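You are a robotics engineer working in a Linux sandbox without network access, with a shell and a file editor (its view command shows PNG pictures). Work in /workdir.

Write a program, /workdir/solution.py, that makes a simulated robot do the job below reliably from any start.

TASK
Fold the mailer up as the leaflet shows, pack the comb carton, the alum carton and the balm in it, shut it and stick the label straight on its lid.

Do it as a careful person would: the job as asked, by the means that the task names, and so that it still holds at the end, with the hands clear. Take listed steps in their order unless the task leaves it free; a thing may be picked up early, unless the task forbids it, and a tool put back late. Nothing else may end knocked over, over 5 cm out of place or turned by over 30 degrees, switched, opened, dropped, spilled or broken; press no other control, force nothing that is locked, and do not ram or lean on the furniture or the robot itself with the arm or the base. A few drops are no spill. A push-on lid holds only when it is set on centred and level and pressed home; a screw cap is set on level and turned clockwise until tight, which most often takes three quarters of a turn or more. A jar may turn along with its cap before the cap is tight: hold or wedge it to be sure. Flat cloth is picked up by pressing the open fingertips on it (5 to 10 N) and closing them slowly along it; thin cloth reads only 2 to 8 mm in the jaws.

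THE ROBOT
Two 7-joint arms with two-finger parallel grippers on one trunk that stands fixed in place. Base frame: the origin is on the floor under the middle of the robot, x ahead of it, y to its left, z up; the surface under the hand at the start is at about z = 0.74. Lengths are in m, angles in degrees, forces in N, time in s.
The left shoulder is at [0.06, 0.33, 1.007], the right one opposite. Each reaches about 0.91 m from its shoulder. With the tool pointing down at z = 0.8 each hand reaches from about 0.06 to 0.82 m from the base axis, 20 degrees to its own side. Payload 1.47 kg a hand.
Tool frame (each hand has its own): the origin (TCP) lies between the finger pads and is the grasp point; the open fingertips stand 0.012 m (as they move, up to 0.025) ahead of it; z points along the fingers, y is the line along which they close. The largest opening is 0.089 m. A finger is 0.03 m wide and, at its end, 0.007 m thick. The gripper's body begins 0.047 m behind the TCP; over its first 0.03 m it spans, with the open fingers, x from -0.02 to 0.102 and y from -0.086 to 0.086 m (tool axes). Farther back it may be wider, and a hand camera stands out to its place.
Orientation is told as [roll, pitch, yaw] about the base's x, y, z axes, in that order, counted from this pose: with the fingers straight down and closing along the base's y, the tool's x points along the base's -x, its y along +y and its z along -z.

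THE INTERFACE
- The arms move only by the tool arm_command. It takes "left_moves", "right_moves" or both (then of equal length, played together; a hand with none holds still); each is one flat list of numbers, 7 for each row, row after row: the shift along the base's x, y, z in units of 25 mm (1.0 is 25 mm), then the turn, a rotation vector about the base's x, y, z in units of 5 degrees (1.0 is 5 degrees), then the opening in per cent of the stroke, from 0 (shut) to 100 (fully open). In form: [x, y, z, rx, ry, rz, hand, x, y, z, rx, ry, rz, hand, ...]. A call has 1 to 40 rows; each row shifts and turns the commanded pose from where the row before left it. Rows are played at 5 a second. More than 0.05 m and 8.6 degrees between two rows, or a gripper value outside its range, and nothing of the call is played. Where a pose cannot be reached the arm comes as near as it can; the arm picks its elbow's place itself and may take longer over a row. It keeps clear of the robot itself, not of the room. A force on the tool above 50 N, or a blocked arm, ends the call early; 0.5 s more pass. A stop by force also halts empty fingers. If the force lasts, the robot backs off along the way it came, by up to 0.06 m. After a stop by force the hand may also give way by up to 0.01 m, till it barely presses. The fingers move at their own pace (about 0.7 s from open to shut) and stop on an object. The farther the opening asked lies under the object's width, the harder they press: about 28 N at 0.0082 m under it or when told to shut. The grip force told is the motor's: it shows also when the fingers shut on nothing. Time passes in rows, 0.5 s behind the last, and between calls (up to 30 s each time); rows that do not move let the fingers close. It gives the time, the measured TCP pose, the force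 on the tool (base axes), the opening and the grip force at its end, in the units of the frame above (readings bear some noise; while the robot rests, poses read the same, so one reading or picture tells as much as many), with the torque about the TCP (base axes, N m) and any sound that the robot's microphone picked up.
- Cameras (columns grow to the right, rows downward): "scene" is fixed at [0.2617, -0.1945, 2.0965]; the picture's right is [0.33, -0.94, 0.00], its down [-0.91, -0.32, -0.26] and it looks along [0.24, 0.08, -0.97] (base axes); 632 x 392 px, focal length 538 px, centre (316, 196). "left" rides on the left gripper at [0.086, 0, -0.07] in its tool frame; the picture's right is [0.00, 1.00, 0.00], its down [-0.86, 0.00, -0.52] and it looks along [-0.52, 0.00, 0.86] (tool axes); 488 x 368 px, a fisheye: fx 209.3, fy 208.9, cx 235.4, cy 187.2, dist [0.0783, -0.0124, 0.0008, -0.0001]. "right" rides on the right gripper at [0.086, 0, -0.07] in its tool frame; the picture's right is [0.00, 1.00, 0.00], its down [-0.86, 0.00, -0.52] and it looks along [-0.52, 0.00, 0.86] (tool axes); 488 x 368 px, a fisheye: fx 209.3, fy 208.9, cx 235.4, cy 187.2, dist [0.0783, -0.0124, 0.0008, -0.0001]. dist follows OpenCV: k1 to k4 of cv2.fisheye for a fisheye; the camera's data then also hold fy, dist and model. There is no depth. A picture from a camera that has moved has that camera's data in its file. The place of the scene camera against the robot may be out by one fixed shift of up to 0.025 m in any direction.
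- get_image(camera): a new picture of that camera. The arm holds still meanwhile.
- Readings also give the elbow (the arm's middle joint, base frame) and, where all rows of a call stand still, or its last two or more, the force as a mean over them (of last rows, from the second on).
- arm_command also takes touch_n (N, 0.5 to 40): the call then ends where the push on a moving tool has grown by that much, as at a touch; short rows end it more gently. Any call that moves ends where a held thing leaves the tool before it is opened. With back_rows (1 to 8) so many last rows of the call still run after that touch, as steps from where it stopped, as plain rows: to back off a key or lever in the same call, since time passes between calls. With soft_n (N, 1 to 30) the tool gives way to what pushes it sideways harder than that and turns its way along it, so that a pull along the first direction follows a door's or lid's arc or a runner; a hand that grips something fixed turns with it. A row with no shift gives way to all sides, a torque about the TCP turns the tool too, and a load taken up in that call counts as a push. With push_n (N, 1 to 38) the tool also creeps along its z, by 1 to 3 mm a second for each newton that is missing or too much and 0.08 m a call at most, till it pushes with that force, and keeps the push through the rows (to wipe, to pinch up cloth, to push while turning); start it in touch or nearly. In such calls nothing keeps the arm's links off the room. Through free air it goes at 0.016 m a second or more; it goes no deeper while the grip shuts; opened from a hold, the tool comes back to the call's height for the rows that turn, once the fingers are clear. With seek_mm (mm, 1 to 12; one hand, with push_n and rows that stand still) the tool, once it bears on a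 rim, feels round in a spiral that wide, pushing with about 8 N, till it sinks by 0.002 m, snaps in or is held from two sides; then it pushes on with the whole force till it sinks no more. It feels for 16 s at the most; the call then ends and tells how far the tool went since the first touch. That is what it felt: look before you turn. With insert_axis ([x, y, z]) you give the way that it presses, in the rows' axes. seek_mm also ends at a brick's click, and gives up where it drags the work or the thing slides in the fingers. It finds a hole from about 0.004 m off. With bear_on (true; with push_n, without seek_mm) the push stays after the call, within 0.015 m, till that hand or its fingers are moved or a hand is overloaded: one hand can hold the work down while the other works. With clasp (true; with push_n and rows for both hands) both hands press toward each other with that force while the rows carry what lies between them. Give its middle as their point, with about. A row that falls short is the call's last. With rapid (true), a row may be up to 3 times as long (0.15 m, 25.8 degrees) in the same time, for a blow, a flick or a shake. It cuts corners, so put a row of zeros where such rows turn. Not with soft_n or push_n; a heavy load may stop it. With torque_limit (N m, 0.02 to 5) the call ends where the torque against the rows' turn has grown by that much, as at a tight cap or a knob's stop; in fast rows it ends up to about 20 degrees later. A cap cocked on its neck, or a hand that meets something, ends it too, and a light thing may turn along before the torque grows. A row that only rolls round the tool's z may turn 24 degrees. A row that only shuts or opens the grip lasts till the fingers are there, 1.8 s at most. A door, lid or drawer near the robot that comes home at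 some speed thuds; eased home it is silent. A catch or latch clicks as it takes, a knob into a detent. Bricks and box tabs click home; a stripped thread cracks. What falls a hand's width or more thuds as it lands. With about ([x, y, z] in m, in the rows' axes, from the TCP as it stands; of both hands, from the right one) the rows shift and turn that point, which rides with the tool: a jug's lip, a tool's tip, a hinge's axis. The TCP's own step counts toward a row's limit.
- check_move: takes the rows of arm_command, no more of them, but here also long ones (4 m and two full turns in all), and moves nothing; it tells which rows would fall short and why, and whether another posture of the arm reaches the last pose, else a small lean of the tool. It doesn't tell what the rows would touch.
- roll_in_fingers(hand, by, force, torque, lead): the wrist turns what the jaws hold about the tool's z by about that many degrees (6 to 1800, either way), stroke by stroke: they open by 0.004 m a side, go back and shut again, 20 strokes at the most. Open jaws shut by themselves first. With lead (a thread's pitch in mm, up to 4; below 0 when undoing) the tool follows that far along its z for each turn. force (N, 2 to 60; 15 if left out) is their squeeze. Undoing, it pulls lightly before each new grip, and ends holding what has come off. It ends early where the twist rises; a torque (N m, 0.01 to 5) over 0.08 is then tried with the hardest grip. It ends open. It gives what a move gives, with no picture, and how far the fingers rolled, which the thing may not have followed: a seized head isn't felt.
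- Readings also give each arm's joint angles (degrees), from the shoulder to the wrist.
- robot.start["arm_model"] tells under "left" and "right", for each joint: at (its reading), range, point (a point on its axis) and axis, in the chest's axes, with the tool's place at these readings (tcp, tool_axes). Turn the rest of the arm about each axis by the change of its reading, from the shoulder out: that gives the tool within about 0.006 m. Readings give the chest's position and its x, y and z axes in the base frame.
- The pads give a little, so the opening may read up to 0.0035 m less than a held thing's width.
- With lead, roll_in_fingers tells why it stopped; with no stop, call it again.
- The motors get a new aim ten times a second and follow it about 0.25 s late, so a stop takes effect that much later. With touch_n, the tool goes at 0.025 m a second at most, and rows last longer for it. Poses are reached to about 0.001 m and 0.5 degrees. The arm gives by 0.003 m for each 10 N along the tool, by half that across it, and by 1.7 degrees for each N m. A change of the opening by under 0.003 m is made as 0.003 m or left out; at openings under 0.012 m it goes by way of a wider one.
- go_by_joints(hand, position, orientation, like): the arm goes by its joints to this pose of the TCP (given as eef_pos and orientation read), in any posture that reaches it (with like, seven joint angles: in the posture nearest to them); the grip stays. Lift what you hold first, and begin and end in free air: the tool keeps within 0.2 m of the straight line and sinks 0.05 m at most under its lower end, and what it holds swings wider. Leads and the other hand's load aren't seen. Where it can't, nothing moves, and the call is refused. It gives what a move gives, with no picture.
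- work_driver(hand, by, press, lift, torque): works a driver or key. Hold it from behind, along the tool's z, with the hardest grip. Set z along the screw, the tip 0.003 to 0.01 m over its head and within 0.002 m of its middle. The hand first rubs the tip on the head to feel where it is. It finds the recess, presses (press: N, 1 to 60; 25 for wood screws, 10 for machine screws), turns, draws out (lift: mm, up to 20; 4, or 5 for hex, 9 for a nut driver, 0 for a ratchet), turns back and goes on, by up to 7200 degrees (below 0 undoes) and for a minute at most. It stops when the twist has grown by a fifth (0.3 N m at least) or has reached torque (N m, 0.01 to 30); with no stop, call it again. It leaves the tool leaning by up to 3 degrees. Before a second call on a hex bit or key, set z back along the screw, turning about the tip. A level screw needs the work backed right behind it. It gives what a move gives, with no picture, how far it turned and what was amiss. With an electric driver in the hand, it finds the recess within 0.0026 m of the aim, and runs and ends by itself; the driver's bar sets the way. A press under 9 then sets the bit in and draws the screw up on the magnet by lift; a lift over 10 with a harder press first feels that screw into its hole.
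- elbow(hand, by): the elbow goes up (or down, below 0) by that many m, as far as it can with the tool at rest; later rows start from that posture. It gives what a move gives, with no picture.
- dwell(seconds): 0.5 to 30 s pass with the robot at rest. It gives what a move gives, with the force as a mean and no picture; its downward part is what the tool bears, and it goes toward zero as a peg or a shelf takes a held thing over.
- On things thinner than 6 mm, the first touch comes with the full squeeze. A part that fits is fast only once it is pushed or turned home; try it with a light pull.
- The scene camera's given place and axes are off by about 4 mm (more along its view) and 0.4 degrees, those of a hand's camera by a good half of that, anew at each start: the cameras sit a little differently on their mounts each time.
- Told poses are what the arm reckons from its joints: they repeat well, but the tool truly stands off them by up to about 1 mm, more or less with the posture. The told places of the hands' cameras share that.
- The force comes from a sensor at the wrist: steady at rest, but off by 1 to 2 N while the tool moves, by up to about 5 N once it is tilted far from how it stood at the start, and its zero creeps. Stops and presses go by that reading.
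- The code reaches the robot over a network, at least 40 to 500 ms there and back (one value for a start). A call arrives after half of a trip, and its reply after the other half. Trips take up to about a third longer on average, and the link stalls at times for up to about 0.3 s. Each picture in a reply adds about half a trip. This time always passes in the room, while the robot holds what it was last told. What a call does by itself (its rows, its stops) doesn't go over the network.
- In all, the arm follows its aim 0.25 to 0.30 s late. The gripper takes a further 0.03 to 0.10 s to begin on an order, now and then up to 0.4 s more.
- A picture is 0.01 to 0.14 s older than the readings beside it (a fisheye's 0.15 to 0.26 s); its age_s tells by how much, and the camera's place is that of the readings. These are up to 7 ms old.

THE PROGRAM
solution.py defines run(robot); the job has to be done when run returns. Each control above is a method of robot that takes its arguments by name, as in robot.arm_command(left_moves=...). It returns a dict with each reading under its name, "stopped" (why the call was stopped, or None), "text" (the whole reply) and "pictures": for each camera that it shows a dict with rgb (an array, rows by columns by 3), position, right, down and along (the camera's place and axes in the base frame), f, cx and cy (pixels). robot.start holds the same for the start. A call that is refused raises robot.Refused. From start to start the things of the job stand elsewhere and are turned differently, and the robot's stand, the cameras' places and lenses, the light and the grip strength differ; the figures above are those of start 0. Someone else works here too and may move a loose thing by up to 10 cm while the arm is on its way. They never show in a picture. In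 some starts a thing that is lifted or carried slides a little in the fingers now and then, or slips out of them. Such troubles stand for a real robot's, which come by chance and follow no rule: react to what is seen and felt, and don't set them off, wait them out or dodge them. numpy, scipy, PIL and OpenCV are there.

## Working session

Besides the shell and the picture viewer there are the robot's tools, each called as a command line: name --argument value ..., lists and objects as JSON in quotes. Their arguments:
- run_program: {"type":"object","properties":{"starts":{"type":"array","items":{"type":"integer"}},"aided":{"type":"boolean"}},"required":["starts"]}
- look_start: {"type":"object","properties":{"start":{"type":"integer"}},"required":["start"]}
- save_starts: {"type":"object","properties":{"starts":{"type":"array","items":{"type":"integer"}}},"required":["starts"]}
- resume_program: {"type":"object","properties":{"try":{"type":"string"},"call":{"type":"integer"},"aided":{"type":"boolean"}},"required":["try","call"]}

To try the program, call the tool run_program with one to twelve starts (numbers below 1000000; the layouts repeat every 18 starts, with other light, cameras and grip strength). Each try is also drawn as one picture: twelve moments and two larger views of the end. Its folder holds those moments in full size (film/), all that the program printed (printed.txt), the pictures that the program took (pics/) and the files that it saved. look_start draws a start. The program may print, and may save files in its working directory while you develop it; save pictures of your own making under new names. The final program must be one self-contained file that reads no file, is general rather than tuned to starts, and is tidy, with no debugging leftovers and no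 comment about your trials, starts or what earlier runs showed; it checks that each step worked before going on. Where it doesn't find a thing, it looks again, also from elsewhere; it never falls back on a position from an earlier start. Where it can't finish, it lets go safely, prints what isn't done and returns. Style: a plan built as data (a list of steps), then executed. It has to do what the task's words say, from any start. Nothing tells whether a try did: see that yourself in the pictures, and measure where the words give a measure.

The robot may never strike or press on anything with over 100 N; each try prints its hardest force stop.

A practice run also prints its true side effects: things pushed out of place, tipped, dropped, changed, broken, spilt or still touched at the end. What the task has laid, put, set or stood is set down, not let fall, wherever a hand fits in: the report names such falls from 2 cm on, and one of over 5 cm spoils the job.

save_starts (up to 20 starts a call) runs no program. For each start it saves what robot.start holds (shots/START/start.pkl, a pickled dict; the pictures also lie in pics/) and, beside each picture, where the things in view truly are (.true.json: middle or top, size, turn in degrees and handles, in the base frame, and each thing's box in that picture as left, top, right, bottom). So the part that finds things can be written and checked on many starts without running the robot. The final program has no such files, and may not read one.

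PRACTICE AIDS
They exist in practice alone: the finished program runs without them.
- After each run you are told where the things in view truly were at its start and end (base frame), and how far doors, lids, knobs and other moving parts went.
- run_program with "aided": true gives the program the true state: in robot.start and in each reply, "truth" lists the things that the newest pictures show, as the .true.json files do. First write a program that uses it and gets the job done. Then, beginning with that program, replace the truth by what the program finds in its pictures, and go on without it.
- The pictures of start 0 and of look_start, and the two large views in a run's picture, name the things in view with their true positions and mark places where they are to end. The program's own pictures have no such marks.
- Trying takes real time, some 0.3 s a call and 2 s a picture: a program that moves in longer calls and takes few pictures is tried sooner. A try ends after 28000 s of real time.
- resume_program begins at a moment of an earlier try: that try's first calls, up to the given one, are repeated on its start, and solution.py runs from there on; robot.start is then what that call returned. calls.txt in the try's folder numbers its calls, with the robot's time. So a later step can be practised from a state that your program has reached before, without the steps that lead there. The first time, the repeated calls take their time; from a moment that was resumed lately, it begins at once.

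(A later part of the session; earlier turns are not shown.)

```bash
cd /workdir/dev; cat src/p8_pack.py src/p9_close.py src/pz_plan.py
```

```text
# ---------------------------------------------------------------- packing

CARRY_HEIGHT = 42.0    # of the fingertips, for a good on its way over the table


def best_grasp(job, good, leans):
    """The left hand's best pose for taking a good by its long sides, and the room that it lacks.

    A positive lean takes the wrist toward the side that the camera is on.
    """
    hand, frame, options = job.hands[LEFT], job.goods[good], []
    things = np.vstack([MAILER.points(job.mailer),
                        *(other.top(job.goods[other]) for other in job.goods if other != good)])
    things = np.vstack([things[things[:, 2] > TABLE + 5], [0, 0, 0]])
    for lean in leans:
        for angle in range(0, 360, 30) if good == BALM else (frame.yaw, frame.yaw + 180):
            pose = tips_at(frame.origin + max(8, 4 + 15 * sin(abs(lean))) * Z,
                           leaning(lean, heading(angle), heading(angle)), good.width + 18)
            body = pose.p + np.array([(112, 0, -60), (0, 70, -60), (0, -70, -60)]) @ pose.R.T
            lack = max(0, -clearance(pose, things))
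            cost = (2 * lack + hand.arm.posture(pose)[0] + np.linalg.norm(between(hand.aim, pose)[1]) / 100
                    + max(0, 10 - job.room.grid.at(job.room.clear, body).min()) / 2)
            options.append((cost, pose, lack))
    return min(options, key=lambda option: option[0])[1:]


def pick_up(job, good, leans):
    hand = job.hands[LEFT]
    grasp, lack = best_grasp(job, good, leans)
    for _ in range(5):
        job.fly(LEFT, grasp.plus(62 * Z))
        job.photograph(LEFT)
        if good not in job.sight_goods():
            job.goods[good] = seek(job, good)
        grasp, lack = best_grasp(job, good, leans)
        if not hand.strayed_from(grasp.plus(62 * Z), 20, 15):
            break
    else:
        raise Trouble(f"the {good.name} does not lie still")
    need(lack < 6, f"there is no room for the fingers beside the {good.name}")
    hand.go(grasp.plus(40 * Z), grasp.plus(15 * Z))
    hand.go(grasp, touch_n=10)
    need(not hand.strayed_from(grasp, 4), f"the fingers did not get down beside the {good.name}")
    hand.go(grasp.opened(good.width + 2).plus(Z))
    hand.grip(0)
    need(abs(hand.pose.w - good.width + 1.5) < 4, f"the fingers missed the {good.name}")
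    hand.carries = hand.aim
    hand.shift((CARRY_HEIGHT - GOOD_HEIGHT / 2) * Z)


def set_down(hand, pose):
    """Lower a good to the pose, or until it stands on something, and let go of it."""
    hand.go(pose.plus(20 * Z), step=18)
    hand.go(pose, touch_n=8)
    need(hand.pose.w > 10, "the load slipped from the fingers")
    hand.carries = None
    hand.grip(hand.pose.w + 7)


def seek(job, good):
    """Look for a good from several places above the table."""
    for x, y, twist in ((460, 330, 0), (430, 300, -110), (560, 150, 60), (400, 430, 90)):
        job.fly(LEFT, tips_at((x, y, TABLE + 250), tool(Z, heading(twist))))
        frame = find_good(good, job.photograph(), job.room)
        if frame:
            return frame
    raise Trouble(f"the {good.name} is nowhere to be seen")


def set_aside(job, good, aside):
    """Move a good to the nearest free spot that lies some way `aside`, as that map tells."""
    hand, room, xy = job.hands[LEFT], job.room, job.room.grid.xy
    pick_up(job, good, (10, -25))
    start = job.goods[good].origin[:2]
    margin = np.min([aside - 20, room.clear - 110, room.inside - 25] + [
        np.linalg.norm(xy - frame.origin[:2], axis=2) - other.length / 2 - 35
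        for other, frame in job.goods.items() if other != good], 0) - good.length / 2
    reach = np.linalg.norm(xy - hand.arm.shoulder[:2], axis=2)
    cost = (np.linalg.norm(xy - start, axis=2)
            + 20 * ((-margin).clip(0) + (abs(reach - 440) - 130).clip(0)))
    shift = np.array([*(xy.reshape(-1, 2)[cost.argmin()] - start), 0])
    hand.shift(shift, step=25)
    set_down(hand, hand.carries.plus(shift - Z))
    job.goods[good] = Frame(*(start + shift[:2]), job.goods[good].yaw)
    hand.shift(70 * Z)


def lies_in_box(job, good):
    """Whether the latest pictures show the good's colour within the box."""
    spots = job.box.point([[(u, v, 25) for u in range(-70, 71, 2)] for v in range(-38, 39, 2)])
    area = 4 * max(view.sample(good.colour, view.project(spots)).sum() for view in job.views)
    tr('inbox', good.name, round(area / good.length / good.width, 2))
    return area > 0.15 * good.length * good.width


def pack(job, good):
    """Set a good down in the box: the comb on its floor, the others on the comb."""
    hand, lengthwise = job.hands[LEFT], good == COMB
    lean, (u, v, z) = 0 if lengthwise else 15, good.place
    R, lane = (tool(Z, heading(177)), -30) if lengthwise else (leaning(lean, -Y, -Y), -15)

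    def at(*point):
        return job.box(tips_at(point, R, good.width)).opened(0)

    if good.name in job.lifted and good not in job.sight_goods() and lies_in_box(job, good):
        del job.goods[good]
        return
    if best_grasp(job, good, [lean])[1] > 3:
        set_aside(job, good, job.room.grid.distance_from([at_places(job.place, FOR_THE_REST.room)]))
    if lengthwise:
        job.press_wall(RIGHT, "side")    # the knuckles will lean on the lid and turn the box a little
    else:
        job.stand_off(RIGHT)
    pick_up(job, good, [lean])
    job.lifted.add(good.name)
    hand.shift(job.box.R @ (min(0, -260 - job.box.local(hand.aim.p)[0]), 0, 0))
    hand.go(*hand.crossing(at(-260, lane, CARRY_HEIGHT)), at(-250, lane, 60))
    if not job.hands[RIGHT].holds:
        job.look()
    way_in = [at(-170, lane, 90), at(u, lane, 90), at(u, v + 4, 84), at(u, v + 4, 52)]
    hand.go(*way_in, step=18)
    set_down(hand, at(u, v, z))
    hand.go(*(pose.opened(hand.aim.w) for pose in way_in[:0:-1]), step=20)
    job.photograph(LEFT)
    need(lies_in_box(job, good), f"the {good.name} is not in the box")
    del job.goods[good]


# ---------------------------------------------------------------- shutting and labelling

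def crease_flap(job):
    """Grip the flap from the left and roll the wrist about its crease."""
    hand, crease = job.hands[LEFT], Crease((-54, FLOOR_V, 150.1), Z, -Y)

    def on_flap(angle, w=0.0, out=0.0):
        return tips_at(crease.at(angle, 40, 0) - out * X, tool(-X, -crease.along(angle)), w)

    first = max(0, job.mailer.get("flap", 0))
    if first > 50:
        return
    job.stand_off(LEFT)
    job.press_wall(RIGHT, "side")
    aside = job.box(tips_at((-200, 0, 230), leaning(30, -X, -X), 40))
    job.fly(LEFT, aside)
    hand.go(job.box(on_flap(first, 40, 96)), job.box(on_flap(first, 40)))
    hand.grip(0)
    need(1 < hand.pose.w < 5, "the fingers missed the flap")
    trace(job, hand, on_flap, [*span(first, 128, 8), 128, *span(128, 70, 8)])
    hand.grip(40)
    hand.go(job.box(on_flap(70, 40, 96)), aside.opened(0))
    job.expect({"flap": 66})
    job.look("flap")
    need(job.mailer["flap"] > 50, "the flap sprang back")


def crease_wing(job, s):
    """Sweep a wing forward, then pinch it flat against the lid."""
    hand, R = job.hands[s], slanted(s, 38, 0, -s * X)
    crease = Crease((s * 72.2, FLOOR_V, 106), s * X, -Y)

    def behind_wing(angle):
        if angle <= 60:
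            return blade(R, crease.at(angle, ramp(angle, (0, 48), (60, 41))) - 2 * Z, crease.inward(angle))
        spot = crease.at(angle, ramp(angle, (60, 40), (110, 36), (150, 30)))
        finger = ramp(angle, (60, 7), (100, 0))
        w = max(0, ramp(angle, (150, 48), (180, 45)) - spot[1] - finger)
        return tips_at(spot, R, w, (15, -np.sign(R[1, 1]) * (w / 2 + finger), 0))

    job.stand_off(s)
    job.press_wall(-s, "front")
    job.fly(s, job.box(behind_wing(-20).plus((s * 70, 8, 30))))
    job.look()
    hand.go(job.box(behind_wing(-20).plus(8 * Y)))
    trace(job, hand, behind_wing, [*span(-20, 60, 10), 60, 61, 61, *span(61, 175, 8), 175])
    hand.grip(0)
    pinched = hand.pose.w
    tr('wing', pinched)
    trace(job, hand, behind_wing, span(170, 66, 12))
    hand.shift(job.box.R @ (s * 70, 0, 30))
    need(5 < pinched < 13, "the wing did not come to lie on the lid")
    job.expect({("wing", s): 102})


def shut_lid(job):
    """Bring the lid down between the open fingers, the front one keeping the flap bent in."""
    s = LEFT if job.mailer["y"] > 0 else RIGHT
    hand, lid = job.hands[s], Crease((s * 10, 42, 65.5), Z, -Y)

    def astride(angle, bend=124):
        flap = Crease(lid.at(angle, 83.5, 0), lid.along(angle), lid.inward(angle))
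        lean, normal = ramp(angle, (0, -18), (58, 18)), lid.inward(angle)
        across, w = np.array([0, cos(lean), sin(lean)]), 36 + ramp(bend, (90, 12), (122, 0))
        reach = 38 if bend <= 110 else min(
            40, (lid.at(angle, 0) - flap.at(bend, 0) - 36 * across) @ normal / (flap.along(bend) @ normal))
        return tips_at(flap.at(bend, reach) + across * w / 2, leaning(lean, -Y, s * X), w)

    def on_lid(angle):
        lean, w = ramp(angle, (59, 18), (76, 0)), ramp(angle, (59, 36), (76, 66))
        return tips_at(lid.at(angle, 44) - w / 2 * np.array([0, cos(lean), sin(lean)]),
                       leaning(lean, -Y, s * X), w)

    job.stand_off(s)
    job.press_wall(-s, "side")
    if job.mailer["lid"] < 60:
        job.fly(s, job.box(astride(0, 60).plus(25 * Z)))
        job.look()
        trace(job, hand, lambda bend: astride(0, bend), [*span(60, 124), 124])
        trace(job, hand, astride, span(0, 59, 3))
        trace(job, hand, on_lid, [*span(61, 90, 2.2), 90])
        hand.shift(25 * Z, step=5)
        hand.go(job.box(tips_at((0, -25, 90), tool(Z, s * X))))
    else:
        job.fly(s, job.box(tips_at((0, -25, 130), tool(Z, s * X))))
    press_lid(job, hand, (0, -25), tool(Z, s * X), 10)
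    gap = job.box.local(hand.tips())[2] - LID_TOP
    tr('gap', round(gap, 1))
    hand.shift(20 * Z)
    job.expect({"lid": 91, "flap": 88})
    job.stand_off(*SIDES)
    job.look("lid")
    need(gap < 5 and job.mailer["lid"] > 80, "the lid is not quite shut")


def press_lid(job, hand, spot, R, force):
    """Press on a spot of the lid with the shut fingers."""
    hand.go(*(job.box(tips_at((*spot, LID_TOP + z), R)) for z in (18, 2)), step=10)
    hand.bear(force)


LABEL_U = 19.0                       # where the label's middle goes on the lid
PINCH = np.array([25.0, -18.0, 0])   # where the fingertips hold it, in its own frame
HOVER = LID_TOP + 60                 # the height at which they carry it
FRONTWARD = heading(-68)             # where the camera of the hand that presses it is


def pinching(back, z, tilt, swing):
    """A pose for taking the label by its right end, one finger above it and one below."""
    past_feeder = min(0, swing / 2)
    return tips_at(PINCH + back * heading(-swing) + (0, past_feeder, z),
                   rot(Z, -swing) @ leaning(90 - tilt, X, -Y), 22)


def label_place(job):
    return Frame(*job.box.point(LABEL_U * X)[:2], job.box.yaw)


def label_on_lid(job):
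    """The label's frame, if the latest pictures show it lying on the lid."""
    return find_label(job.views, label_place(job), 36, 45, LID_TOP)


def take_label(job):
    """Pinch the label's overhang, draw it off the feeder and bring it over the lid."""
    hand, feeder = job.hands[RIGHT], job.feeder

    def strain(grasp):
        return max(1.3, *(hand.arm.posture(feeder(pinching(back, 78, *grasp)))[0] for back in (0, 35)))

    grasp = min(((20, 0), (8, 0), (4, -5), (0, -5), (20, 15), (20, 30), (20, 45)), key=strain)
    tr('label grasp', *grasp)
    over_lid = label_place(job)(pinching(0, HOVER, 25, grasp[1]))
    beside = tips_at(feeder.point(PINCH + (35, -40, HOVER)), over_lid.R, over_lid.w)
    job.fly(RIGHT, beside)
    hand.go(feeder(pinching(35, 83, *grasp)), feeder(pinching(23, 78, *grasp)))
    hand.go(feeder(pinching(0, 76.5, *grasp)), step=10)
    hand.grip(0)
    job.lifted.add("label")
    turn = np.clip(wrap(job.box.yaw - feeder.yaw), 0, 12)    # keeps the wrist off the shoulder
    for pull, step in ((15, 3), (40, 5)):
        drawn = pinching(0, 76.5 + 0.37 * pull, grasp[0], grasp[1] - turn * pull / 40)
        hand.go(feeder(drawn.plus(-pull * Y)).opened(0), step=step)
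    hand.carries = over_lid.opened(0)
    hand.go(beside.opened(0), hand.carries, step=25, turn=5)


def align_label(job):
    """Turn and shift the held label until it hangs squarely over its place."""
    hand = job.hands[RIGHT]
    job.fly(LEFT, job.box(tips_at((-30, -20, 190), leaning(30, -X, FRONTWARD))))
    for _ in range(4):
        job.look()
        level = job.views[0].swung(Crease(hand.tips(), hand.aim.R[:, 2] * (1, 1, 0)), 28)
        held = find_label([level], label_place(job), 24, 50, hand.tips()[2] - TABLE)
        need(held, "the label is not seen in the fingers")
        tr('held', _r(label_place(job).local(held.origin), 1), round(held.yaw - job.box.yaw, 1))
        aligned = label_place(job)(held.relative(hand.aim))
        settled = not hand.strayed_from(aligned, 6, 4)
        hand.go(aligned, step=10, turn=4)
        if settled:
            return
    raise Trouble("the label keeps sliding in the fingers")


def lay_label(job):
    """Lay the label's far end on the lid, press it there and let go."""
    hand, presser, R = job.hands[RIGHT], job.hands[LEFT], leaning(11, -X, FRONTWARD)
    if "label" in job.lifted and label_on_lid(job):
        return
    x, y, _ = job.feeder.origin
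    job.fly(RIGHT, tips_at((np.clip(x, 380, 560), y + 70, TABLE + 190), tool(Z, -Y)))
    feeder = find_feeder(job.photograph(RIGHT), x, y, 110)
    if feeder or not hand.carries:
        job.feeder = feeder or seek_feeder(job)
        take_label(job)
    else:
        job.fly(RIGHT, hand.carries)
    align_label(job)
    presser.go(job.box(tips_at((-48, 0, 90), R)))
    press_lid(job, presser, (-48, 0), R, 8)
    aligned, ahead, hand.carries = hand.aim, unit(hand.aim.R[:, 2] * (1, 1, 0)), None
    hand.go(*[aligned.plus(8 * ahead - 22 * Z)] * 2, step=10)
    hand.go(*(aligned.plus(lead * ahead - drop * Z) for lead, drop in ((8, 28), (3.5, 38), (0.5, 48.5))),
            step=3)
    presser.shift(20 * Z)
    press_lid(job, presser, (-2, 0), R, 6)
    hand.go(*[hand.aim.plus(2 * Z).opened(6)] * 3)
    hand.shift(2 * Z - 30 * ahead, step=3)
    hand.shift(job.box.R @ (60, 0, 50))
    presser.shift(20 * Z)
    job.stand_off(RIGHT, LEFT)
    job.look()
    need(label_on_lid(job), "the label did not stay on the lid")


def press_label(job):
    """Press the whole label down, and see that it lies straight."""
    hand = job.hands[LEFT]
    job.fly(LEFT, job.box(tips_at((0, 0, 100), tool(Z, FRONTWARD))))
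    for u, v in ((0, 0), (17, 0), (31, 8), (31, -8), (-31, 0)):
        press_lid(job, hand, (LABEL_U + u, v), tool(Z, FRONTWARD), 6)
        hand.shift(20 * Z)
    job.stand_off(LEFT)
    job.look()
    label = label_on_lid(job)
    need(label, "the label is not on the lid")
    tr('stuck', _r(job.box.local(label.origin), 1), round(label.yaw - job.box.yaw, 1))
    need(abs(wrap(label.yaw - job.box.yaw)) < 8, "the label lies askew")


# ---------------------------------------------------------------- the plan

class Step(NamedTuple):
    aim: str
    action: Callable
    arguments: tuple = ()
    panels: tuple = ()    # those whose fold has to be looked at anew if the step fails


PLAN = [
    Step("find the mailer, the goods and the label", survey),
    Step("lay the mailer square to the robot", bring_to, (FOR_BACK_WALL,)),
    Step("start the back wall's crease", start_back_wall, (), ("back",)),
    Step("fold the back wall up", fold_back_wall, (), ("back",)),
    Step("make room for the front wall", bring_to, (FOR_FRONT_WALL,)),
    Step("start the front wall's crease", start_front_wall, (), ("back", "front")),
    Step("fold the front wall up", fold_front_wall, (), ("front",)),
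    Step("make room for the sides", bring_to, (FOR_THE_REST,)),
    Step("turn the right back ear in", fold_back_ear, (RIGHT,), (("back ear", RIGHT),)),
    Step("turn the right front ear in", fold_front_ear, (RIGHT,), (("front ear", RIGHT),)),
    Step("turn the left back ear in", fold_back_ear, (LEFT,), (("back ear", LEFT),)),
    Step("turn the left front ear in", fold_front_ear, (LEFT,), (("front ear", LEFT),)),
    Step("roll and lock the left side", roll_side, (LEFT,), (("outer", LEFT),)),
    Step("roll and lock the right side", roll_side, (RIGHT,), (("outer", RIGHT),)),
    Step("stand the back wall upright", stand_back_wall, (), ("back",)),
    Step("pack the comb carton", pack, (COMB,)),
    Step("pack the alum carton", pack, (ALUM,)),
    Step("pack the balm", pack, (BALM,)),
    Step("crease the tuck flap", crease_flap, (), ("flap",)),
    Step("turn the left wing in", crease_wing, (LEFT,)),
    Step("turn the right wing in", crease_wing, (RIGHT,)),
    Step("shut the lid", shut_lid, (), ("lid", "flap")),
    Step("lay the label on the lid", lay_label),
    Step("press the label down", press_label),
]
ATTEMPTS = 4


def put_back(job):
    """Set a good that is still in the fingers down where it was taken."""
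    hand = job.hands[LEFT]
    if hand.carries and hand.pose.w > 10:
        job.fly(LEFT, hand.carries.plus(40 * Z))
        set_down(hand, hand.carries)
    hand.carries = None


def leave_label(job):
    """Let go of a label that is still in the fingers, close above the lid."""
    hand = job.hands[RIGHT]
    if hand.carries:
        job.fly(RIGHT, hand.carries)
        hand.carries = None
        hand.shift(-48 * Z, step=5)
        hand.grip(8)


def get_clear(job, panels=()):
    """Let go of everything, lift both hands and look, as far as all that can be done."""
    with suppress(Trouble):
        put_back(job)
    for hand in job.hands.values():
        with suppress(Trouble):
            if not hand.holds and hand.tips()[2] < TABLE + 200:
                hand.withdraw(60)
    if job.mailer:
        for side in SIDES:
            with suppress(Trouble):
                job.stand_off(side)
        with suppress(Trouble):
            job.look(*panels)


def carry_out(job, step):
    for _ in range(ATTEMPTS):
        try:
            step.action(job, *step.arguments)
            return True
        except Trouble as trouble:
            print(f"Trying to {step.aim}: {trouble}.")
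            get_clear(job, step.panels)
    return False


def run(robot):
    job = Job(robot)
    for index, step in enumerate(PLAN):
        if not carry_out(job, step):
            with suppress(Trouble):
                leave_label(job)
            get_clear(job)
            print("Not done: " + "; ".join(left.aim for left in PLAN[index:]) + ".")
            return
    print("The mailer is folded, packed, shut and labelled.")
```

```bash
cd /workdir/runs; ls | tail -30; for s in 58 62 60 67 54 57; do echo == $s; cat 068_start$s/printed.txt; done; ls 068_start58; cat /workdir/dev/pics /workdir/dev/mk
```

```text
063_start30
063_start31
063_start34
064_start30
065_start34
066_start30
067_start36
067_start38
067_start39
067_start41
067_start42
067_start44
067_start45
067_start48
067_start50
067_start51
067_start52
067_start53
068_start54
068_start55
068_start56
068_start57
068_start58
068_start59
068_start60
068_start61
068_start62
068_start64
068_start65
068_start67
== 58
Trying to start the front wall's crease: stopped in row 12 (left hand): the force on the tool passed its limit at 50 N (the readings are from after the stop); the commanded pose is now the measured one.
Trying to turn the left back ear in: the ear sprang back.
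The mailer is folded, packed, shut and labelled.
== 62
Trying to pack the balm: stopped in row 1 (left hand): the force on the tool passed its limit at 50 N (the readings are from after the stop); the commanded pose is now the measured one.
The mailer is folded, packed, shut and labelled.
== 60
Trying to pack the alum carton: the load slipped from the fingers.
Trying to pack the alum carton: there is no room for the fingers beside the alum carton.
Trying to pack the alum carton: there is no room for the fingers beside the alum carton.
Trying to pack the alum carton: there is no room for the fingers beside the alum carton.
Not done: pack the alum carton; pack the balm; crease the tuck flap; turn the left wing in; turn the right wing in; shut the lid; lay the label on the lid; press the label down.
== 67
Trying to lay the mailer square to the robot: the fingers missed the comb carton.
Trying to lay the mailer square to the robot: the load slipped from the fingers.
Trying to roll and lock the left side: the side wall did not roll together.
Trying to roll and lock the right side: the side wall did not roll together.
Trying to roll and lock the right side: the side wall did not roll together.
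Trying to roll and lock the right side: the side wall did not roll together.
Trying to roll and lock the right side: the side wall did not roll together.
Not done: roll and lock the right side; stand the back wall upright; pack the comb carton; pack the alum carton; pack the balm; crease the tuck flap; turn the left wing in; turn the right wing in; shut the lid; lay the label on the lid; press the label down.
== 54
Trying to turn the right front ear in: the fingers found nothing to press on.
Trying to pack the balm: the load slipped from the fingers.
The mailer is folded, packed, shut and labelled.
== 57
Trying to start the back wall's crease: the back wall stayed flat.
The mailer is folded, packed, shut and labelled.
calls.txt
film
film.png
pics
printed.txt
solution.py
#!/usr/bin/env python
"""pics RUN cols scale name..."""
import cv2,glob,numpy as np,sys
d=glob.glob(f'/workdir/runs/{sys.argv[1]}*')[0]; cols=int(sys.argv[2]); sc=float(sys.argv[3]); f=[x for p in sys.argv[4:] for x in sorted(glob.glob(f'{d}/{p}*.png' if '/' in p else f'{d}/pics/{p}*.png'))]
I=[cv2.putText(cv2.resize(cv2.imread(x),(int(488*sc),int(368*sc)),interpolation=cv2.INTER_CUBIC),x.split('/')[-1][:-4],(5,18),0,.55,(0,255,255),2) for x in f]; I+=[I[0]*0]*(-len(I)%cols)
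cv2.imwrite('/tmp/a.png',np.vstack([np.hstack(I[i:i+cols]) for i in range(0,len(I),cols)]))
#!/usr/bin/env python
"""mk final | mk [run=NNN,MMM first=i,j] [last=j,k] [tries=n] [verb=1]"""
import sys,glob,pickle,zlib,base64,py_compile
src=''.join(open(f).read() for f in sorted(glob.glob('/workdir/dev/src/p*.py')))
if sys.argv[1:]==['final']:
    import re; src=re.sub(r'(?m)^ *(tr|pk)\(.*\n','',src).rstrip()+'\n'
else:
    o=dict(a.split('=') for a in sys.argv[1:]); R=[]
    if 'run' in o:
        runs=o['run'].split(',')
        for r,first,last in zip(runs,o['first'].split(','),o['last'].split(',') if 'last' in o else ['None']*len(runs)):
            d=glob.glob(f'/workdir/runs/{r}*')[0]; n,S=pickle.load(open(glob.glob(d+'/**/dev.pkl',recursive=True)[0],'rb'))['states'][int(first)]
            R.append((n,int(first),eval(last),[S['hands'][s]['aim'][0].tolist() for s in (-1,1)],base64.b64encode(zlib.compress(pickle.dumps(S))).decode()))
            print('resume',d.split('/')[-1],n)
    src+=f'\nRESUMES={R!r}\nOFFSET=0; FIRST=0; LAST={None if R else o.get("last")}; VERB={o.get("verb",0)}; STATE=None\n'+(f'ATTEMPTS={o["tries"]}\n' if 'tries' in o else '')+open('/workdir/dev/wrap.py').read()
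    if 'exp' in o: src+='\n'+open('/workdir/dev/'+o['exp']).read()
open('/workdir/solution.py','w').write(src); py_compile.compile('/workdir/solution.py',doraise=True)
```

```bash
cd /workdir/runs; head -c 1500 068_start58/calls.txt; echo; grep -n -i "force\b.*50\|above 50\|stopped" 068_start58/calls.txt | head; wc -l 068_start*/calls.txt
```

```text
1 4.0 s go_by_joints
2 5.4 s arm_command
3 9.4 s go_by_joints
4 10.8 s arm_command
5 11.8 s dwell
6 11.9 s get_image
7 12.1 s get_image
8 22.1 s go_by_joints
9 22.9 s arm_command
10 24.0 s dwell
11 24.1 s get_image
12 26.5 s go_by_joints
13 27.3 s arm_command
14 28.4 s dwell
15 28.5 s get_image
16 31.7 s go_by_joints
17 32.5 s arm_command
18 33.6 s dwell
19 33.7 s get_image
20 35.6 s go_by_joints
21 36.4 s arm_command
22 38.3 s go_by_joints
23 39.1 s arm_command
24 40.2 s dwell
25 40.2 s get_image
26 42.7 s go_by_joints
27 43.5 s arm_command
28 44.6 s dwell
29 44.6 s get_image
30 47.8 s go_by_joints
31 48.6 s arm_command
32 49.6 s dwell
33 49.7 s get_image
34 51.5 s go_by_joints
35 52.4 s arm_command
36 53.4 s dwell
37 53.5 s get_image
38 53.7 s get_image
39 60.6 s go_by_joints
40 61.6 s arm_command
41 62.7 s dwell
42 62.8 s get_image
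43 65.3 s arm_command
44 66.5 s arm_command
45 67.8 s arm_command
46 68.9 s arm_command
47 69.7 s arm_command
48 70.9 s arm_command
49 71.7 s arm_command
50 73.4 s arm_command
51 74.4 s arm_command
52 75.4 s arm_command
53 77.8 s arm_command
54 79.9 s go_by_joints
55 80.9 s arm_command
56 82.0 s dwell
57 82.1 s get_image
58 84.9 s arm_command
59 86.1 s arm_command
60 87.4 s arm_command
61 88.4 s arm_command
62 89.2 s arm_command
63 90.6 s arm_command
64 91.5 s arm_command
65 92.8 s arm_command
66 93.9 s arm_command
67 95.0 s arm_command
68 105.4 s arm_command
69 107.6 s go_by_joints
70 108.6 s arm_command
71 109.7 s dwell
72 109.7 s get_image
73
   848 068_start54/calls.txt
   767 068_start55/calls.txt
   752 068_start56/calls.txt
   808 068_start57/calls.txt
   832 068_start58/calls.txt
   795 068_start59/calls.txt
   609 068_start60/calls.txt
   826 068_start61/calls.txt
   785 068_start62/calls.txt
   744 068_start64/calls.txt
   787 068_start65/calls.txt
   640 068_start67/calls.txt
  9193 total
```

```bash
cd /workdir/runs; cat /workdir/dev/wrap.py; ls 068_start58/pics | grep png | tr '\n' ' '; echo; ls 068_start58/film; sed -n 150,260p 068_start58/calls.txt | awk '{printf "%s %s %s | ", $1,$2,substr($4,1,5)}'
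```

```text
# ======== dev wrapper
import pickle as _pk, base64 as _b64, traceback as _tb, time as _time, sys as _sys
_LOG=open('log.txt','w')
def log(*a): _LOG.write(' '.join(map(str,a))+'\n'); _LOG.flush()
print=lambda *a:log('PRINT',*a)
def _r(v,n=0): return str(np.round(np.asarray(v,float),n).tolist() if n else np.round(np.asarray(v,float)).astype(int).tolist()).replace(' ','')
_N={'front':('fw','mailer front wall'),'back':('bw','mailer back wall'),'lid':('l','mailer lid'),'flap':('tf','mailer tuck flap')}
for _s,_w in ((-1,'left'),(1,'right')):
    for _k,_a,_n in (('front ear','fe','front ear'),('back ear','be','back ear'),('wing','lw','lid wing'),('outer','ow','outer wall'),('top','wt','wall top'),('inner','iw','inner wall')): _N[_k,_s]=(_w[0]+_a,f'mailer {_w} {_n}')
class _Spy:
    def __init__(s,r,n): s._r=r; s.n=n; s.T={}; s.at={}; s.Refused=r.Refused; s.start=r.start; s.take(r.start); s.last=r.start
    def take(s,r):
        for t in r.get('truth',[]): s.T[t['name']]=t; s.at[t['name']]=s.n
    def __getattr__(s,k):
        f=getattr(s._r,k)
        def g(**kw):
            try: r=f(**kw)
            except s.Refused as e: log('   refused',s.n,k,kw.get('hand'),str(e)[:130]); raise
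            s.n+=1; s.take(r); s.last={**s.last,**r}
            if VERB>1 and k=='arm_command': log('   ',s.n,*[f"{h.name[0]}{_r(JOB.box.local(h.tips()),1)}F{_r(JOB.box.R.T@h.force)}" for h in [setattr(JOB.rig,'reply',{**JOB.rig.reply,**r})][:0]+list(JOB.hands.values())],{a:b for a,b in kw.items() if a in('push_n','touch_n')} or '','M' if 'now the measured' in r['text'] else '')
            if r.get('heard'): log('   heard',r['heard'],'at',s.n)
            if r.get('stopped'): log('   stop',s.n,r['stopped'][:90])
            return r
        return g
def _say(job):
    r=SPY.last
    for h in job.hands.values(): log('    ',h.name[0],_r(h.pose.p),_r(r[h.name+'_orientation']),'F',_r(h.force),'w',round(h.pose.w,1),'q',_r(r[h.name+'_joint angles']))
    log('    ',[l[:230] for l in r['text'].split('\n') if l.strip() and not l.startswith(('left_','right_','time','chest','left j','right j','stopped'))])
def _cmp(job,tag='',full=False,est=None):
    m=SPY.T.get('mailer'); e=est or job.mailer
    if not m: return log(' ',SPY.n,tag,_r([e['x'],e['y'],e['yaw']]))
    d=np.array([e['x']-m['centre'][0]*1000,e['y']-m['centre'][1]*1000,wrap(e['yaw']-m['yaw'])]); o=[]
    for k,(a,n) in _N.items():
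        if n in SPY.T and SPY.at[n]>=SPY.n-2:
            t=SPY.T[n]['now']
            if abs(t-e.get(k,0))>(4 if k in('front','back','lid') else 10) or abs(t-_SH.get(k,0))>(6 if not full else 2): o.append(f"{a}={t:.0f}/{e.get(k,0):.0f}"); _SH[k]=t
    if o or full or np.abs(d[:2]).max()>1.6 or abs(d[2])>1.1 or m['tilt']>1: log(' ',SPY.n,tag,_r([e['x'],e['y'],e['yaw']]),'err',_r(d,1),*o,*([f"tilt{m['tilt']}"] if m['tilt']>1 else []))
    _ERR.append(np.abs(d))
_SH={}; _ERR=[]
def _dump(job):
    d={k:v for k,v in job.__dict__.items() if k in('mailer','folds','cameras','room','feeder')}; d['lifted']=set(job.lifted)
    d=dict(d,cameras={k:c.__dict__ for k,c in job.cameras.items()},room=job.room and {k:((v.clip(-254,254)/2).round().astype(np.int8)) for k,v in job.room.__dict__.items() if k!='grid'},feeder=job.feeder and job.feeder.__dict__,
           goods={g.name:f and f.__dict__ for g,f in job.goods.items()},hands={s:dict(holds=h.holds,carries=h.carries and tuple(h.carries),zero=h.zero,aim=tuple(h.aim)) for s,h in job.hands.items()})
    return _pk.loads(_pk.dumps(d))
def _new(c,d): o=c.__new__(c); o.__dict__.update(d); return o
def _load(job,d):
    d=dict(d); H=d.pop('hands'); G=d.pop('goods'); job.__dict__.update(d)
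    job.cameras={k:_new(Camera,v) for k,v in d['cameras'].items()}; job.room=_new(Room,{**{k:v.astype(float)*(2 if v.dtype==np.int8 else 1) for k,v in d['room'].items()},'grid':Grid(550,0,450,750,4)}); job.feeder=d['feeder'] and _new(Frame,d['feeder'])
    job.goods={g:G[g.name] and _new(Frame,G[g.name]) for g in GOODS if g.name in G}
    job.lifted=set(d.get('lifted',()))
    for g in GOODS:
        if g.name in d.get('packed',()): job.goods.pop(g)
    for s,h in job.hands.items(): h.__dict__.update(H[s]); h.aim=Pose(*h.aim); h.carries=h.carries and Pose(*h.carries)
_look=Job.look
def _look2(job,*a,**k):
    before=dict(mailer=dict(job.mailer),folds=dict(job.folds),args=a,cameras={k:c.__dict__ for k,c in job.cameras.items()})
    try: return _look(job,*a,**k)
    finally:
        _LOOKS.append(dict(before,n=SPY.n,after=dict(job.mailer),T={k:v for k,v in SPY.T.items() if SPY.at[k]>=SPY.n-1},eyes=[v.told_eye for v in job.views]))
        c,d=agreement(MAILER,job.mailer,job.views); _cmp(job,f'look {c}/{d}',c<60 or d>c/8)
Job.look=_look2; _LOOKS=[]
_need=need
def need(c,m):
    if not c: log('  NEED',SPY.n,m,'<',*[f'{f.name}:{(f.line or "")[:0]}{f.lineno}' for f in _tb.extract_stack()[-5:-1]]); _say(JOB)
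    _need(c,m)
def _trace(name,after):
    f=globals()[name]
    def g(*a,**k): r=f(*a,**k); after(r,*a); return r
    globals()[name]=g
def _ferr(f,n,k):
    t=SPY.T.get(n)
    return None if f is None else _r([*(f.origin[:2]-np.array(t['centre'][:2])*1000),(f.yaw-t['yaw']+k/2)%k-k/2]) if t else _r([*f.origin[:2],f.yaw])
_trace('find_good',lambda r,g,*a:log('  found',g.name[:4],_ferr(r,g.name,180 if g!=BALM else 1)) if VERB else 0)
_trace('find_feeder',lambda r,*a:log('  found label',_ferr(r,'label',360)))
_trace('set_aside',lambda r,job,g,a:log('  aside',g.name,_r(job.goods[g].origin[:2])))
_trace('steer',lambda r,job,s,c,route:log('  steer',s,c,'to',_r(route[-1]),'via',_r(route[len(route)//3]),'got',_r([job.mailer[k] for k in('x','y','yaw')])))
def tr(tag,*extra): _cmp(JOB,tag+' '+' '.join(map(str,extra))+' '+' '.join(h.name[0].upper()+_r(JOB.box.R.T@h.force) for h in JOB.hands.values() if np.linalg.norm(h.force)>2.5),True)
def pk(tag,*extra):
    if not SPY.T: return
    for c in ('scene','left','right'):
        SPY.get_image(camera=c)
        if all(SPY.at.get(k,0)>SPY.n-3 for k in ('mailer','mailer back wall','mailer lid','mailer tuck flap')+(('label',) if 'label' in JOB.lifted else ())): break
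    m=SPY.T['mailer']; B=Frame(m['centre'][0]*1000,m['centre'][1]*1000,m['yaw']); o=[]
    for k in ('back','lid','flap')+((('wing',-1),('wing',1)) if JOB.folds.get('flap') else ())+((('top',-1),('inner',-1),('top',1),('inner',1))+('front',('outer',-1),('outer',1)) if 'click' in tag else ()):
        a,n=_N[k]
        if SPY.at.get(n,0)>SPY.n-3 and 'label' not in JOB.lifted: o.append(f"{a}={SPY.T[n]['now']:.0f}")
    if 'label' in JOB.lifted: t=SPY.T['label']; o.append(f"lab{_r(B.local(np.array(t['centre'])*1000))} {wrap(t['yaw']-m['yaw'])} tilt{t['tilt']}")
    log('  ',SPY.n,'PK',tag,*extra,*o,'off',_r([*JOB.box.local(B.origin)[:2],wrap(B.yaw-JOB.box.yaw)]),*([f"tilt{m['tilt']}"] if m['tilt']>1 else []),*(h.name[0].upper()+_r(JOB.box.R.T@h.force,1) for h in JOB.hands.values() if np.linalg.norm(h.force)>1.5))
def run(robot):
    global SPY,JOB,OFFSET,FIRST,LAST,STATE
    if RESUMES: OFFSET,FIRST,LAST,_,STATE=min(RESUMES,key=lambda r:np.abs(np.array(r[3])-1000*np.array([robot.start[h+'_eef_pos'] for h in('left','right')])).sum())
    SPY=_Spy(robot,OFFSET); states={}; T0=_time.time()
    if STATE:
        import zlib
        job=JOB=Job.__new__(Job); job.rig=Rig(SPY); job.hands=dict(zip(SIDES,job.rig.hands)); job.views=[]; _load(job,_pk.loads(zlib.decompress(_b64.b64decode(STATE))))
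    else: job=JOB=Job(SPY)
    try:
        for i,step in list(enumerate(PLAN))[FIRST:LAST]:
            states[i]=(SPY.n,_dump(job)); n0=SPY.n
            if VERB: log('==',i,step.aim,'@',SPY.n)
            ok=carry_out(job,step); _cmp(job,f'<{i} {step.action.__name__} @{n0}',True)
            if i==0: log('  mounts',*[_r(c.mount,2) for c in job.cameras.values()],'stations',*[_r(best_place(job.room,s)[:2]) for s in STATIONS])
            if not ok: log('FAILED',i,step.aim); break
        else: states[i+1]=(SPY.n,_dump(job)); log('END',SPY.n,'t',round(SPY.last['time']),'max err',_r(np.max(_ERR,0),1) if _ERR else '')
    except Exception: log(_tb.format_exc()[-900:])
    log('wall',_time.strftime('%H:%M',_time.gmtime(T0)),_time.strftime('%H:%M',_time.gmtime()),'cpu',round(_time.process_time()))
    _pk.dump(dict(states=states,looks=_LOOKS),open('dev.pkl','wb'))
000_left.png 000_right.png 000_scene.png 008_left.png 009_right.png 014_left.png 019_left.png 024_left.png 031_right.png 036_right.png 041_right.png 045_left.png 046_right.png 052_left.png 070_left.png 088_left.png 108_left.png 109_right.png 119_left.png 120_right.png 123_left.png 124_right.png 128_left.png 129_right.png 134_left.png 135_right.png 148_left.png 149_right.png 162_left.png 163_right.png 175_left.png 176_right.png 185_left.png 186_right.png 195_left.png 196_right.png 205_left.png 206_right.png 212_left.png 213_right.png 217_left.png 218_right.png 225_left.png 226_right.png 247_left.png 248_right.png 263_left.png 264_right.png 268_left.png 269_right.png 279_left.png 280_right.png 288_left.png 289_right.png 297_left.png 298_right.png 305_left.png 306_right.png 309_left.png 310_right.png 314_left.png 315_right.png 322_left.png 323_right.png 332_left.png 333_right.png 337_left.png 338_right.png 344_left.png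 345_right.png 353_left.png 354_right.png 362_left.png 363_right.png 369_left.png 370_right.png 375_left.png 376_right.png 387_left.png 388_right.png 398_left.png 399_right.png 406_left.png 407_right.png 412_left.png 413_right.png 426_left.png 427_right.png 431_left.png 432_right.png 442_left.png 443_right.png 448_left.png 449_right.png 454_left.png 455_right.png 463_left.png 464_right.png 474_left.png 475_right.png 480_left.png 481_right.png 486_left.png 487_right.png 521_left.png 522_right.png 531_left.png 532_right.png 539_left.png 540_right.png 571_left.png 572_right.png 587_left.png 588_right.png 593_left.png 594_right.png 601_left.png 602_right.png 608_left.png 623_left.png 634_left.png 644_left.png 645_right.png 652_left.png 657_left.png 667_left.png 668_right.png 675_left.png 683_left.png 684_right.png 691_left.png 692_right.png 703_left.png 704_right.png 714_left.png 715_right.png 722_left.png 723_right.png 727_left.png 728_right.png 745_left.png 746_right.png 754_left.png 755_right.png 759_left.png 760_right.png 777_left.png 778_right.png 785_left.png 786_right.png 790_left.png 791_right.png 813_left.png 814_right.png 818_right.png 830_left.png 831_right.png 855_left.png 856_right.png 888_left.png 889_right.png 
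00_0s.png
01_38s.png
02_72s.png
03_127s.png
04_191s.png
05_278s.png
06_431s.png
07_604s.png
08_789s.png
09_921s.png
10_1082s.png
11_1249s.png
150 231.1 get_i | 151 232.7 arm_c | 152 233.7 arm_c | 153 235.1 arm_c | 154 236.5 arm_c | 155 237.3 arm_c | 156 238.1 arm_c | 157 239.1 dwell | 158 239.2 get_i | 159 239.4 get_i | 160 246.1 arm_c | 161 249.5 arm_c | 162 251.3 arm_c | 163 252.8 arm_c | 164 256.1 go_by | 165 256.9 arm_c | 166 258.0 dwell | 167 258.1 get_i | 168 258.2 get_i | 169 261.7 arm_c | 170 263.1 arm_c | 171 264.5 arm_c | 172 265.9 arm_c | 173 267.2 go_by | 174 268.8 arm_c | 175 269.9 dwell | 176 270.0 get_i | 177 270.1 get_i | 178 271.6 arm_c | 179 272.8 arm_c | 180 278.3 arm_c | 181 279.4 dwell | 182 279.5 get_i | 183 279.6 get_i | 184 281.4 arm_c | 185 282.6 arm_c | 186 283.7 dwell | 187 283.7 get_i | 188 283.9 get_i | 189 286.3 arm_c | 190 287.6 go_by | 191 288.9 arm_c | 192 290.9 go_by | 193 291.7 arm_c | 194 292.8 dwell | 195 292.9 get_i | 196 293.0 get_i | 197 301.7 go_by | 198 303.6 arm_c | 199 305.5 go_by | 200 306.5 arm_c | 201 309.5 arm_c | 202 311.1 arm_c | 203 314.1 arm_c | 204 315.2 arm_c | 205 316.6 go_by | 206 318.2 arm_c | 207 319.6 arm_c | 208 320.6 arm_c | 209 321.4 arm_c | 210 322.2 arm_c | 211 323.0 arm_c | 212 323.8 arm_c | 213 324.6 arm_c | 214 325.7 dwell | 215 325.8 get_i | 216 325.9 get_i | 217 330.5 arm_c | 218 332.0 arm_c | 219 332.8 arm_c | 220 333.6 arm_c | 221 334.8 arm_c | 222 336.2 arm_c | 223 337.9 go_by | 224 338.7 arm_c | 225 340.1 arm_c | 226 346.4 go_by | 227 347.2 arm_c | 228 348.3 dwell | 229 348.4 get_i | 230 348.6 get_i | 231 355.0 go_by | 232 356.5 arm_c | 233 357.6 dwell | 234 357.7 get_i | 235 357.8 get_i | 236 359.5 arm_c | 237 361.3 arm_c | 238 362.6 arm_c | 239 363.4 arm_c | 240 364.2 arm_c | 241 367.9 go_by | 242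 369.7 arm_c | 243 370.8 dwell | 244 370.9 get_i | 245 371.0 get_i | 246 379.7 arm_c | 247 380.9 arm_c | 248 382.1 arm_c | 249 385.6 go_by | 250 386.4 arm_c | 251 387.5 dwell | 252 387.6 get_i | 253 387.8 get_i | 254 391.8 arm_c | 255 393.0 arm_c | 256 394.0 arm_c | 257 395.4 arm_c | 258 397.0 go_by | 259 398.6 arm_c | 260 399.7 dwell | 
```

```bash
cd /workdir/dev; ./pics 068_start58 4 0.8 205 206 212 213 217 218 225 226 247 248 263 264
```

```text
(no output)
```

View /tmp/a.png

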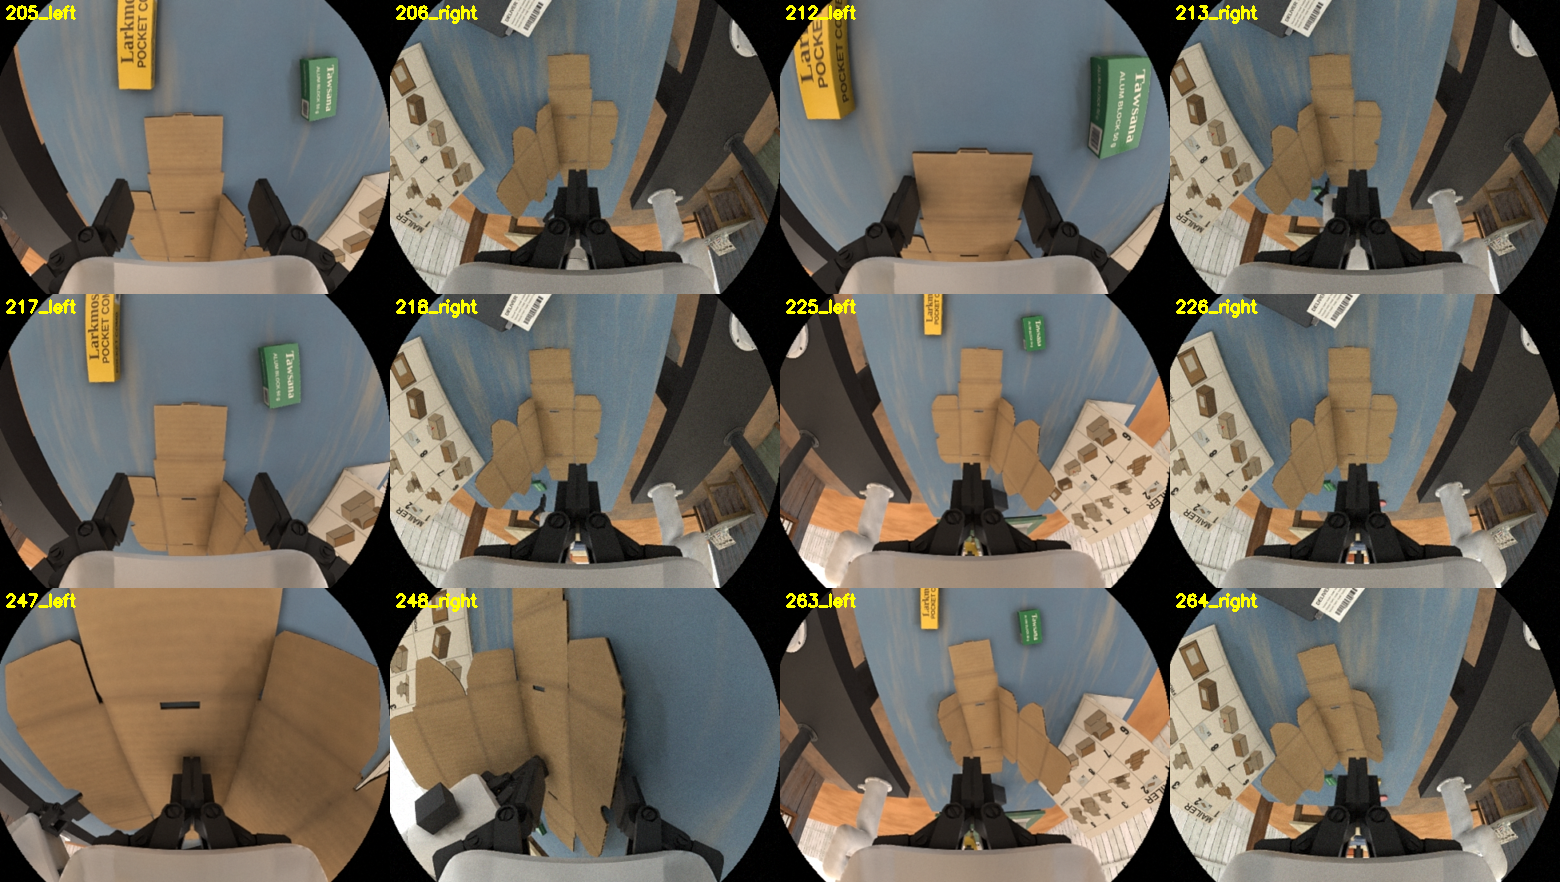

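```bash
cd /workdir/runs; ls 068_start62/pics | grep png | tr '\n' ' ' | cut -c1400-; echo; sed -n 540,640p 068_start62/calls.txt | awk '{printf "%s %s %s | ", $1,$2,substr($4,1,5)}'
```

```text
.png 544_left.png 558_left.png 570_left.png 579_left.png 580_right.png 587_left.png 593_left.png 603_left.png 604_right.png 609_left.png 615_left.png 624_left.png 625_right.png 632_left.png 640_left.png 641_right.png 649_left.png 650_right.png 660_left.png 661_right.png 671_left.png 672_right.png 680_left.png 681_right.png 685_left.png 686_right.png 703_left.png 704_right.png 712_left.png 713_right.png 718_left.png 719_right.png 735_left.png 736_right.png 743_left.png 744_right.png 749_left.png 750_right.png 771_left.png 772_right.png 776_right.png 789_left.png 790_right.png 812_left.png 813_right.png 847_left.png 848_right.png 

540 1003.2 arm_c | 541 1005.0 arm_c | 542 1006.4 arm_c | 543 1008.4 arm_c | 544 1010.8 go_by | 545 1012.0 arm_c | 546 1013.4 dwell | 547 1013.9 get_i | 548 1014.5 get_i | 549 1026.4 arm_c | 550 1028.5 go_by | 551 1030.7 arm_c | 552 1032.1 dwell | 553 1032.5 get_i | 554 1038.0 arm_c | 555 1040.3 go_by | 556 1042.3 arm_c | 557 1043.7 dwell | 558 1044.1 get_i | 559 1051.8 arm_c | 560 1053.4 arm_c | 561 1055.2 arm_c | 562 1057.1 arm_c | 563 1058.4 arm_c | 564 1059.5 arm_c | 565 1064.8 arm_c | 566 1066.2 dwell | 567 1066.6 get_i | 568 1067.2 get_i | 569 1072.7 arm_c | 570 1073.9 arm_c | 571 1075.8 arm_c | 572 1077.2 arm_c | 573 1079.2 arm_c | 574 1080.6 dwell | 575 1081.0 get_i | 576 1083.2 arm_c | 577 1086.3 go_by | 578 1087.5 arm_c | 579 1088.7 arm_c | 580 1090.5 go_by | 581 1092.3 arm_c | 582 1093.7 dwell | 583 1094.1 get_i | 584 1094.7 get_i | 585 1096.8 arm_c | 586 1098.0 arm_c | 587 1099.1 arm_c | 588 1100.3 arm_c | 589 1101.5 arm_c | 590 1102.9 dwell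 | 591 1103.3 get_i | 592 1104.0 get_i | 593 1106.0 arm_c | 594 1107.8 go_by | 595 1109.1 arm_c | 596 1112.3 arm_c | 597 1113.9 arm_c | 598 1120.5 arm_c | 599 1121.9 arm_c | 600 1125.9 arm_c | 601 1127.3 dwell | 602 1127.7 get_i | 603 1128.3 get_i | 604 1132.4 go_by | 605 1133.6 arm_c | 606 1134.8 arm_c | 607 1136.4 arm_c | 608 1137.7 arm_c | 609 1139.1 arm_c | 610 1144.9 go_by | 611 1146.4 arm_c | 612 1147.8 dwell | 613 1148.2 get_i | 614 1148.9 get_i | 615 1151.4 arm_c | 616 1152.6 arm_c | 617 1153.8 arm_c | 618 1155.0 arm_c | 619 1156.2 arm_c | 620 1157.6 dwell | 621 1158.0 get_i | 622 1158.6 get_i | 623 1164.7 go_by | 624 1166.3 arm_c | 625 1167.7 dwell | 626 1168.1 get_i | 627 1168.8 get_i | 628 1170.9 arm_c | 629 1178.8 arm_c | 630 1180.0 arm_c | 631 1181.4 arm_c | 632 1184.5 arm_c | 633 1185.8 arm_c | 634 1187.1 arm_c | 635 1188.7 arm_c | 636 1190.1 arm_c | 637 1191.5 arm_c | 638 1196.9 go_by | 639 1198.1 arm_c | 640 1199.7 arm_c | 
```

```bash
cd /workdir/dev; ./pics 068_start62 4 0.8 570 579 587 593 603 604 609 615 624 625 632 641; sed -n 505,545p ../runs/068_start62/calls.txt | awk '{printf "%s %s %s | ", $1,$2,substr($4,1,5)}'
```

```text
505 924.3 arm_c | 506 925.6 arm_c | 507 927.0 arm_c | 508 928.6 arm_c | 509 930.3 go_by | 510 931.5 arm_c | 511 934.1 arm_c | 512 937.6 go_by | 513 939.6 arm_c | 514 941.0 dwell | 515 941.4 get_i | 516 944.0 arm_c | 517 945.5 arm_c | 518 947.3 arm_c | 519 948.7 arm_c | 520 949.9 arm_c | 521 951.1 arm_c | 522 958.7 arm_c | 523 960.1 dwell | 524 960.5 get_i | 525 961.2 get_i | 526 966.4 arm_c | 527 967.5 arm_c | 528 969.3 arm_c | 529 970.8 arm_c | 530 972.8 arm_c | 531 974.2 dwell | 532 974.6 get_i | 533 984.4 arm_c | 534 990.1 go_by | 535 992.1 arm_c | 536 993.5 dwell | 537 993.9 get_i | 538 1000.0 arm_c | 539 1001.5 arm_c |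 540 1003.2 arm_c | 541 1005.0 arm_c | 542 1006.4 arm_c | 543 1008.4 arm_c | 544 1010.8 go_by | 545 1012.0 arm_c | 
```

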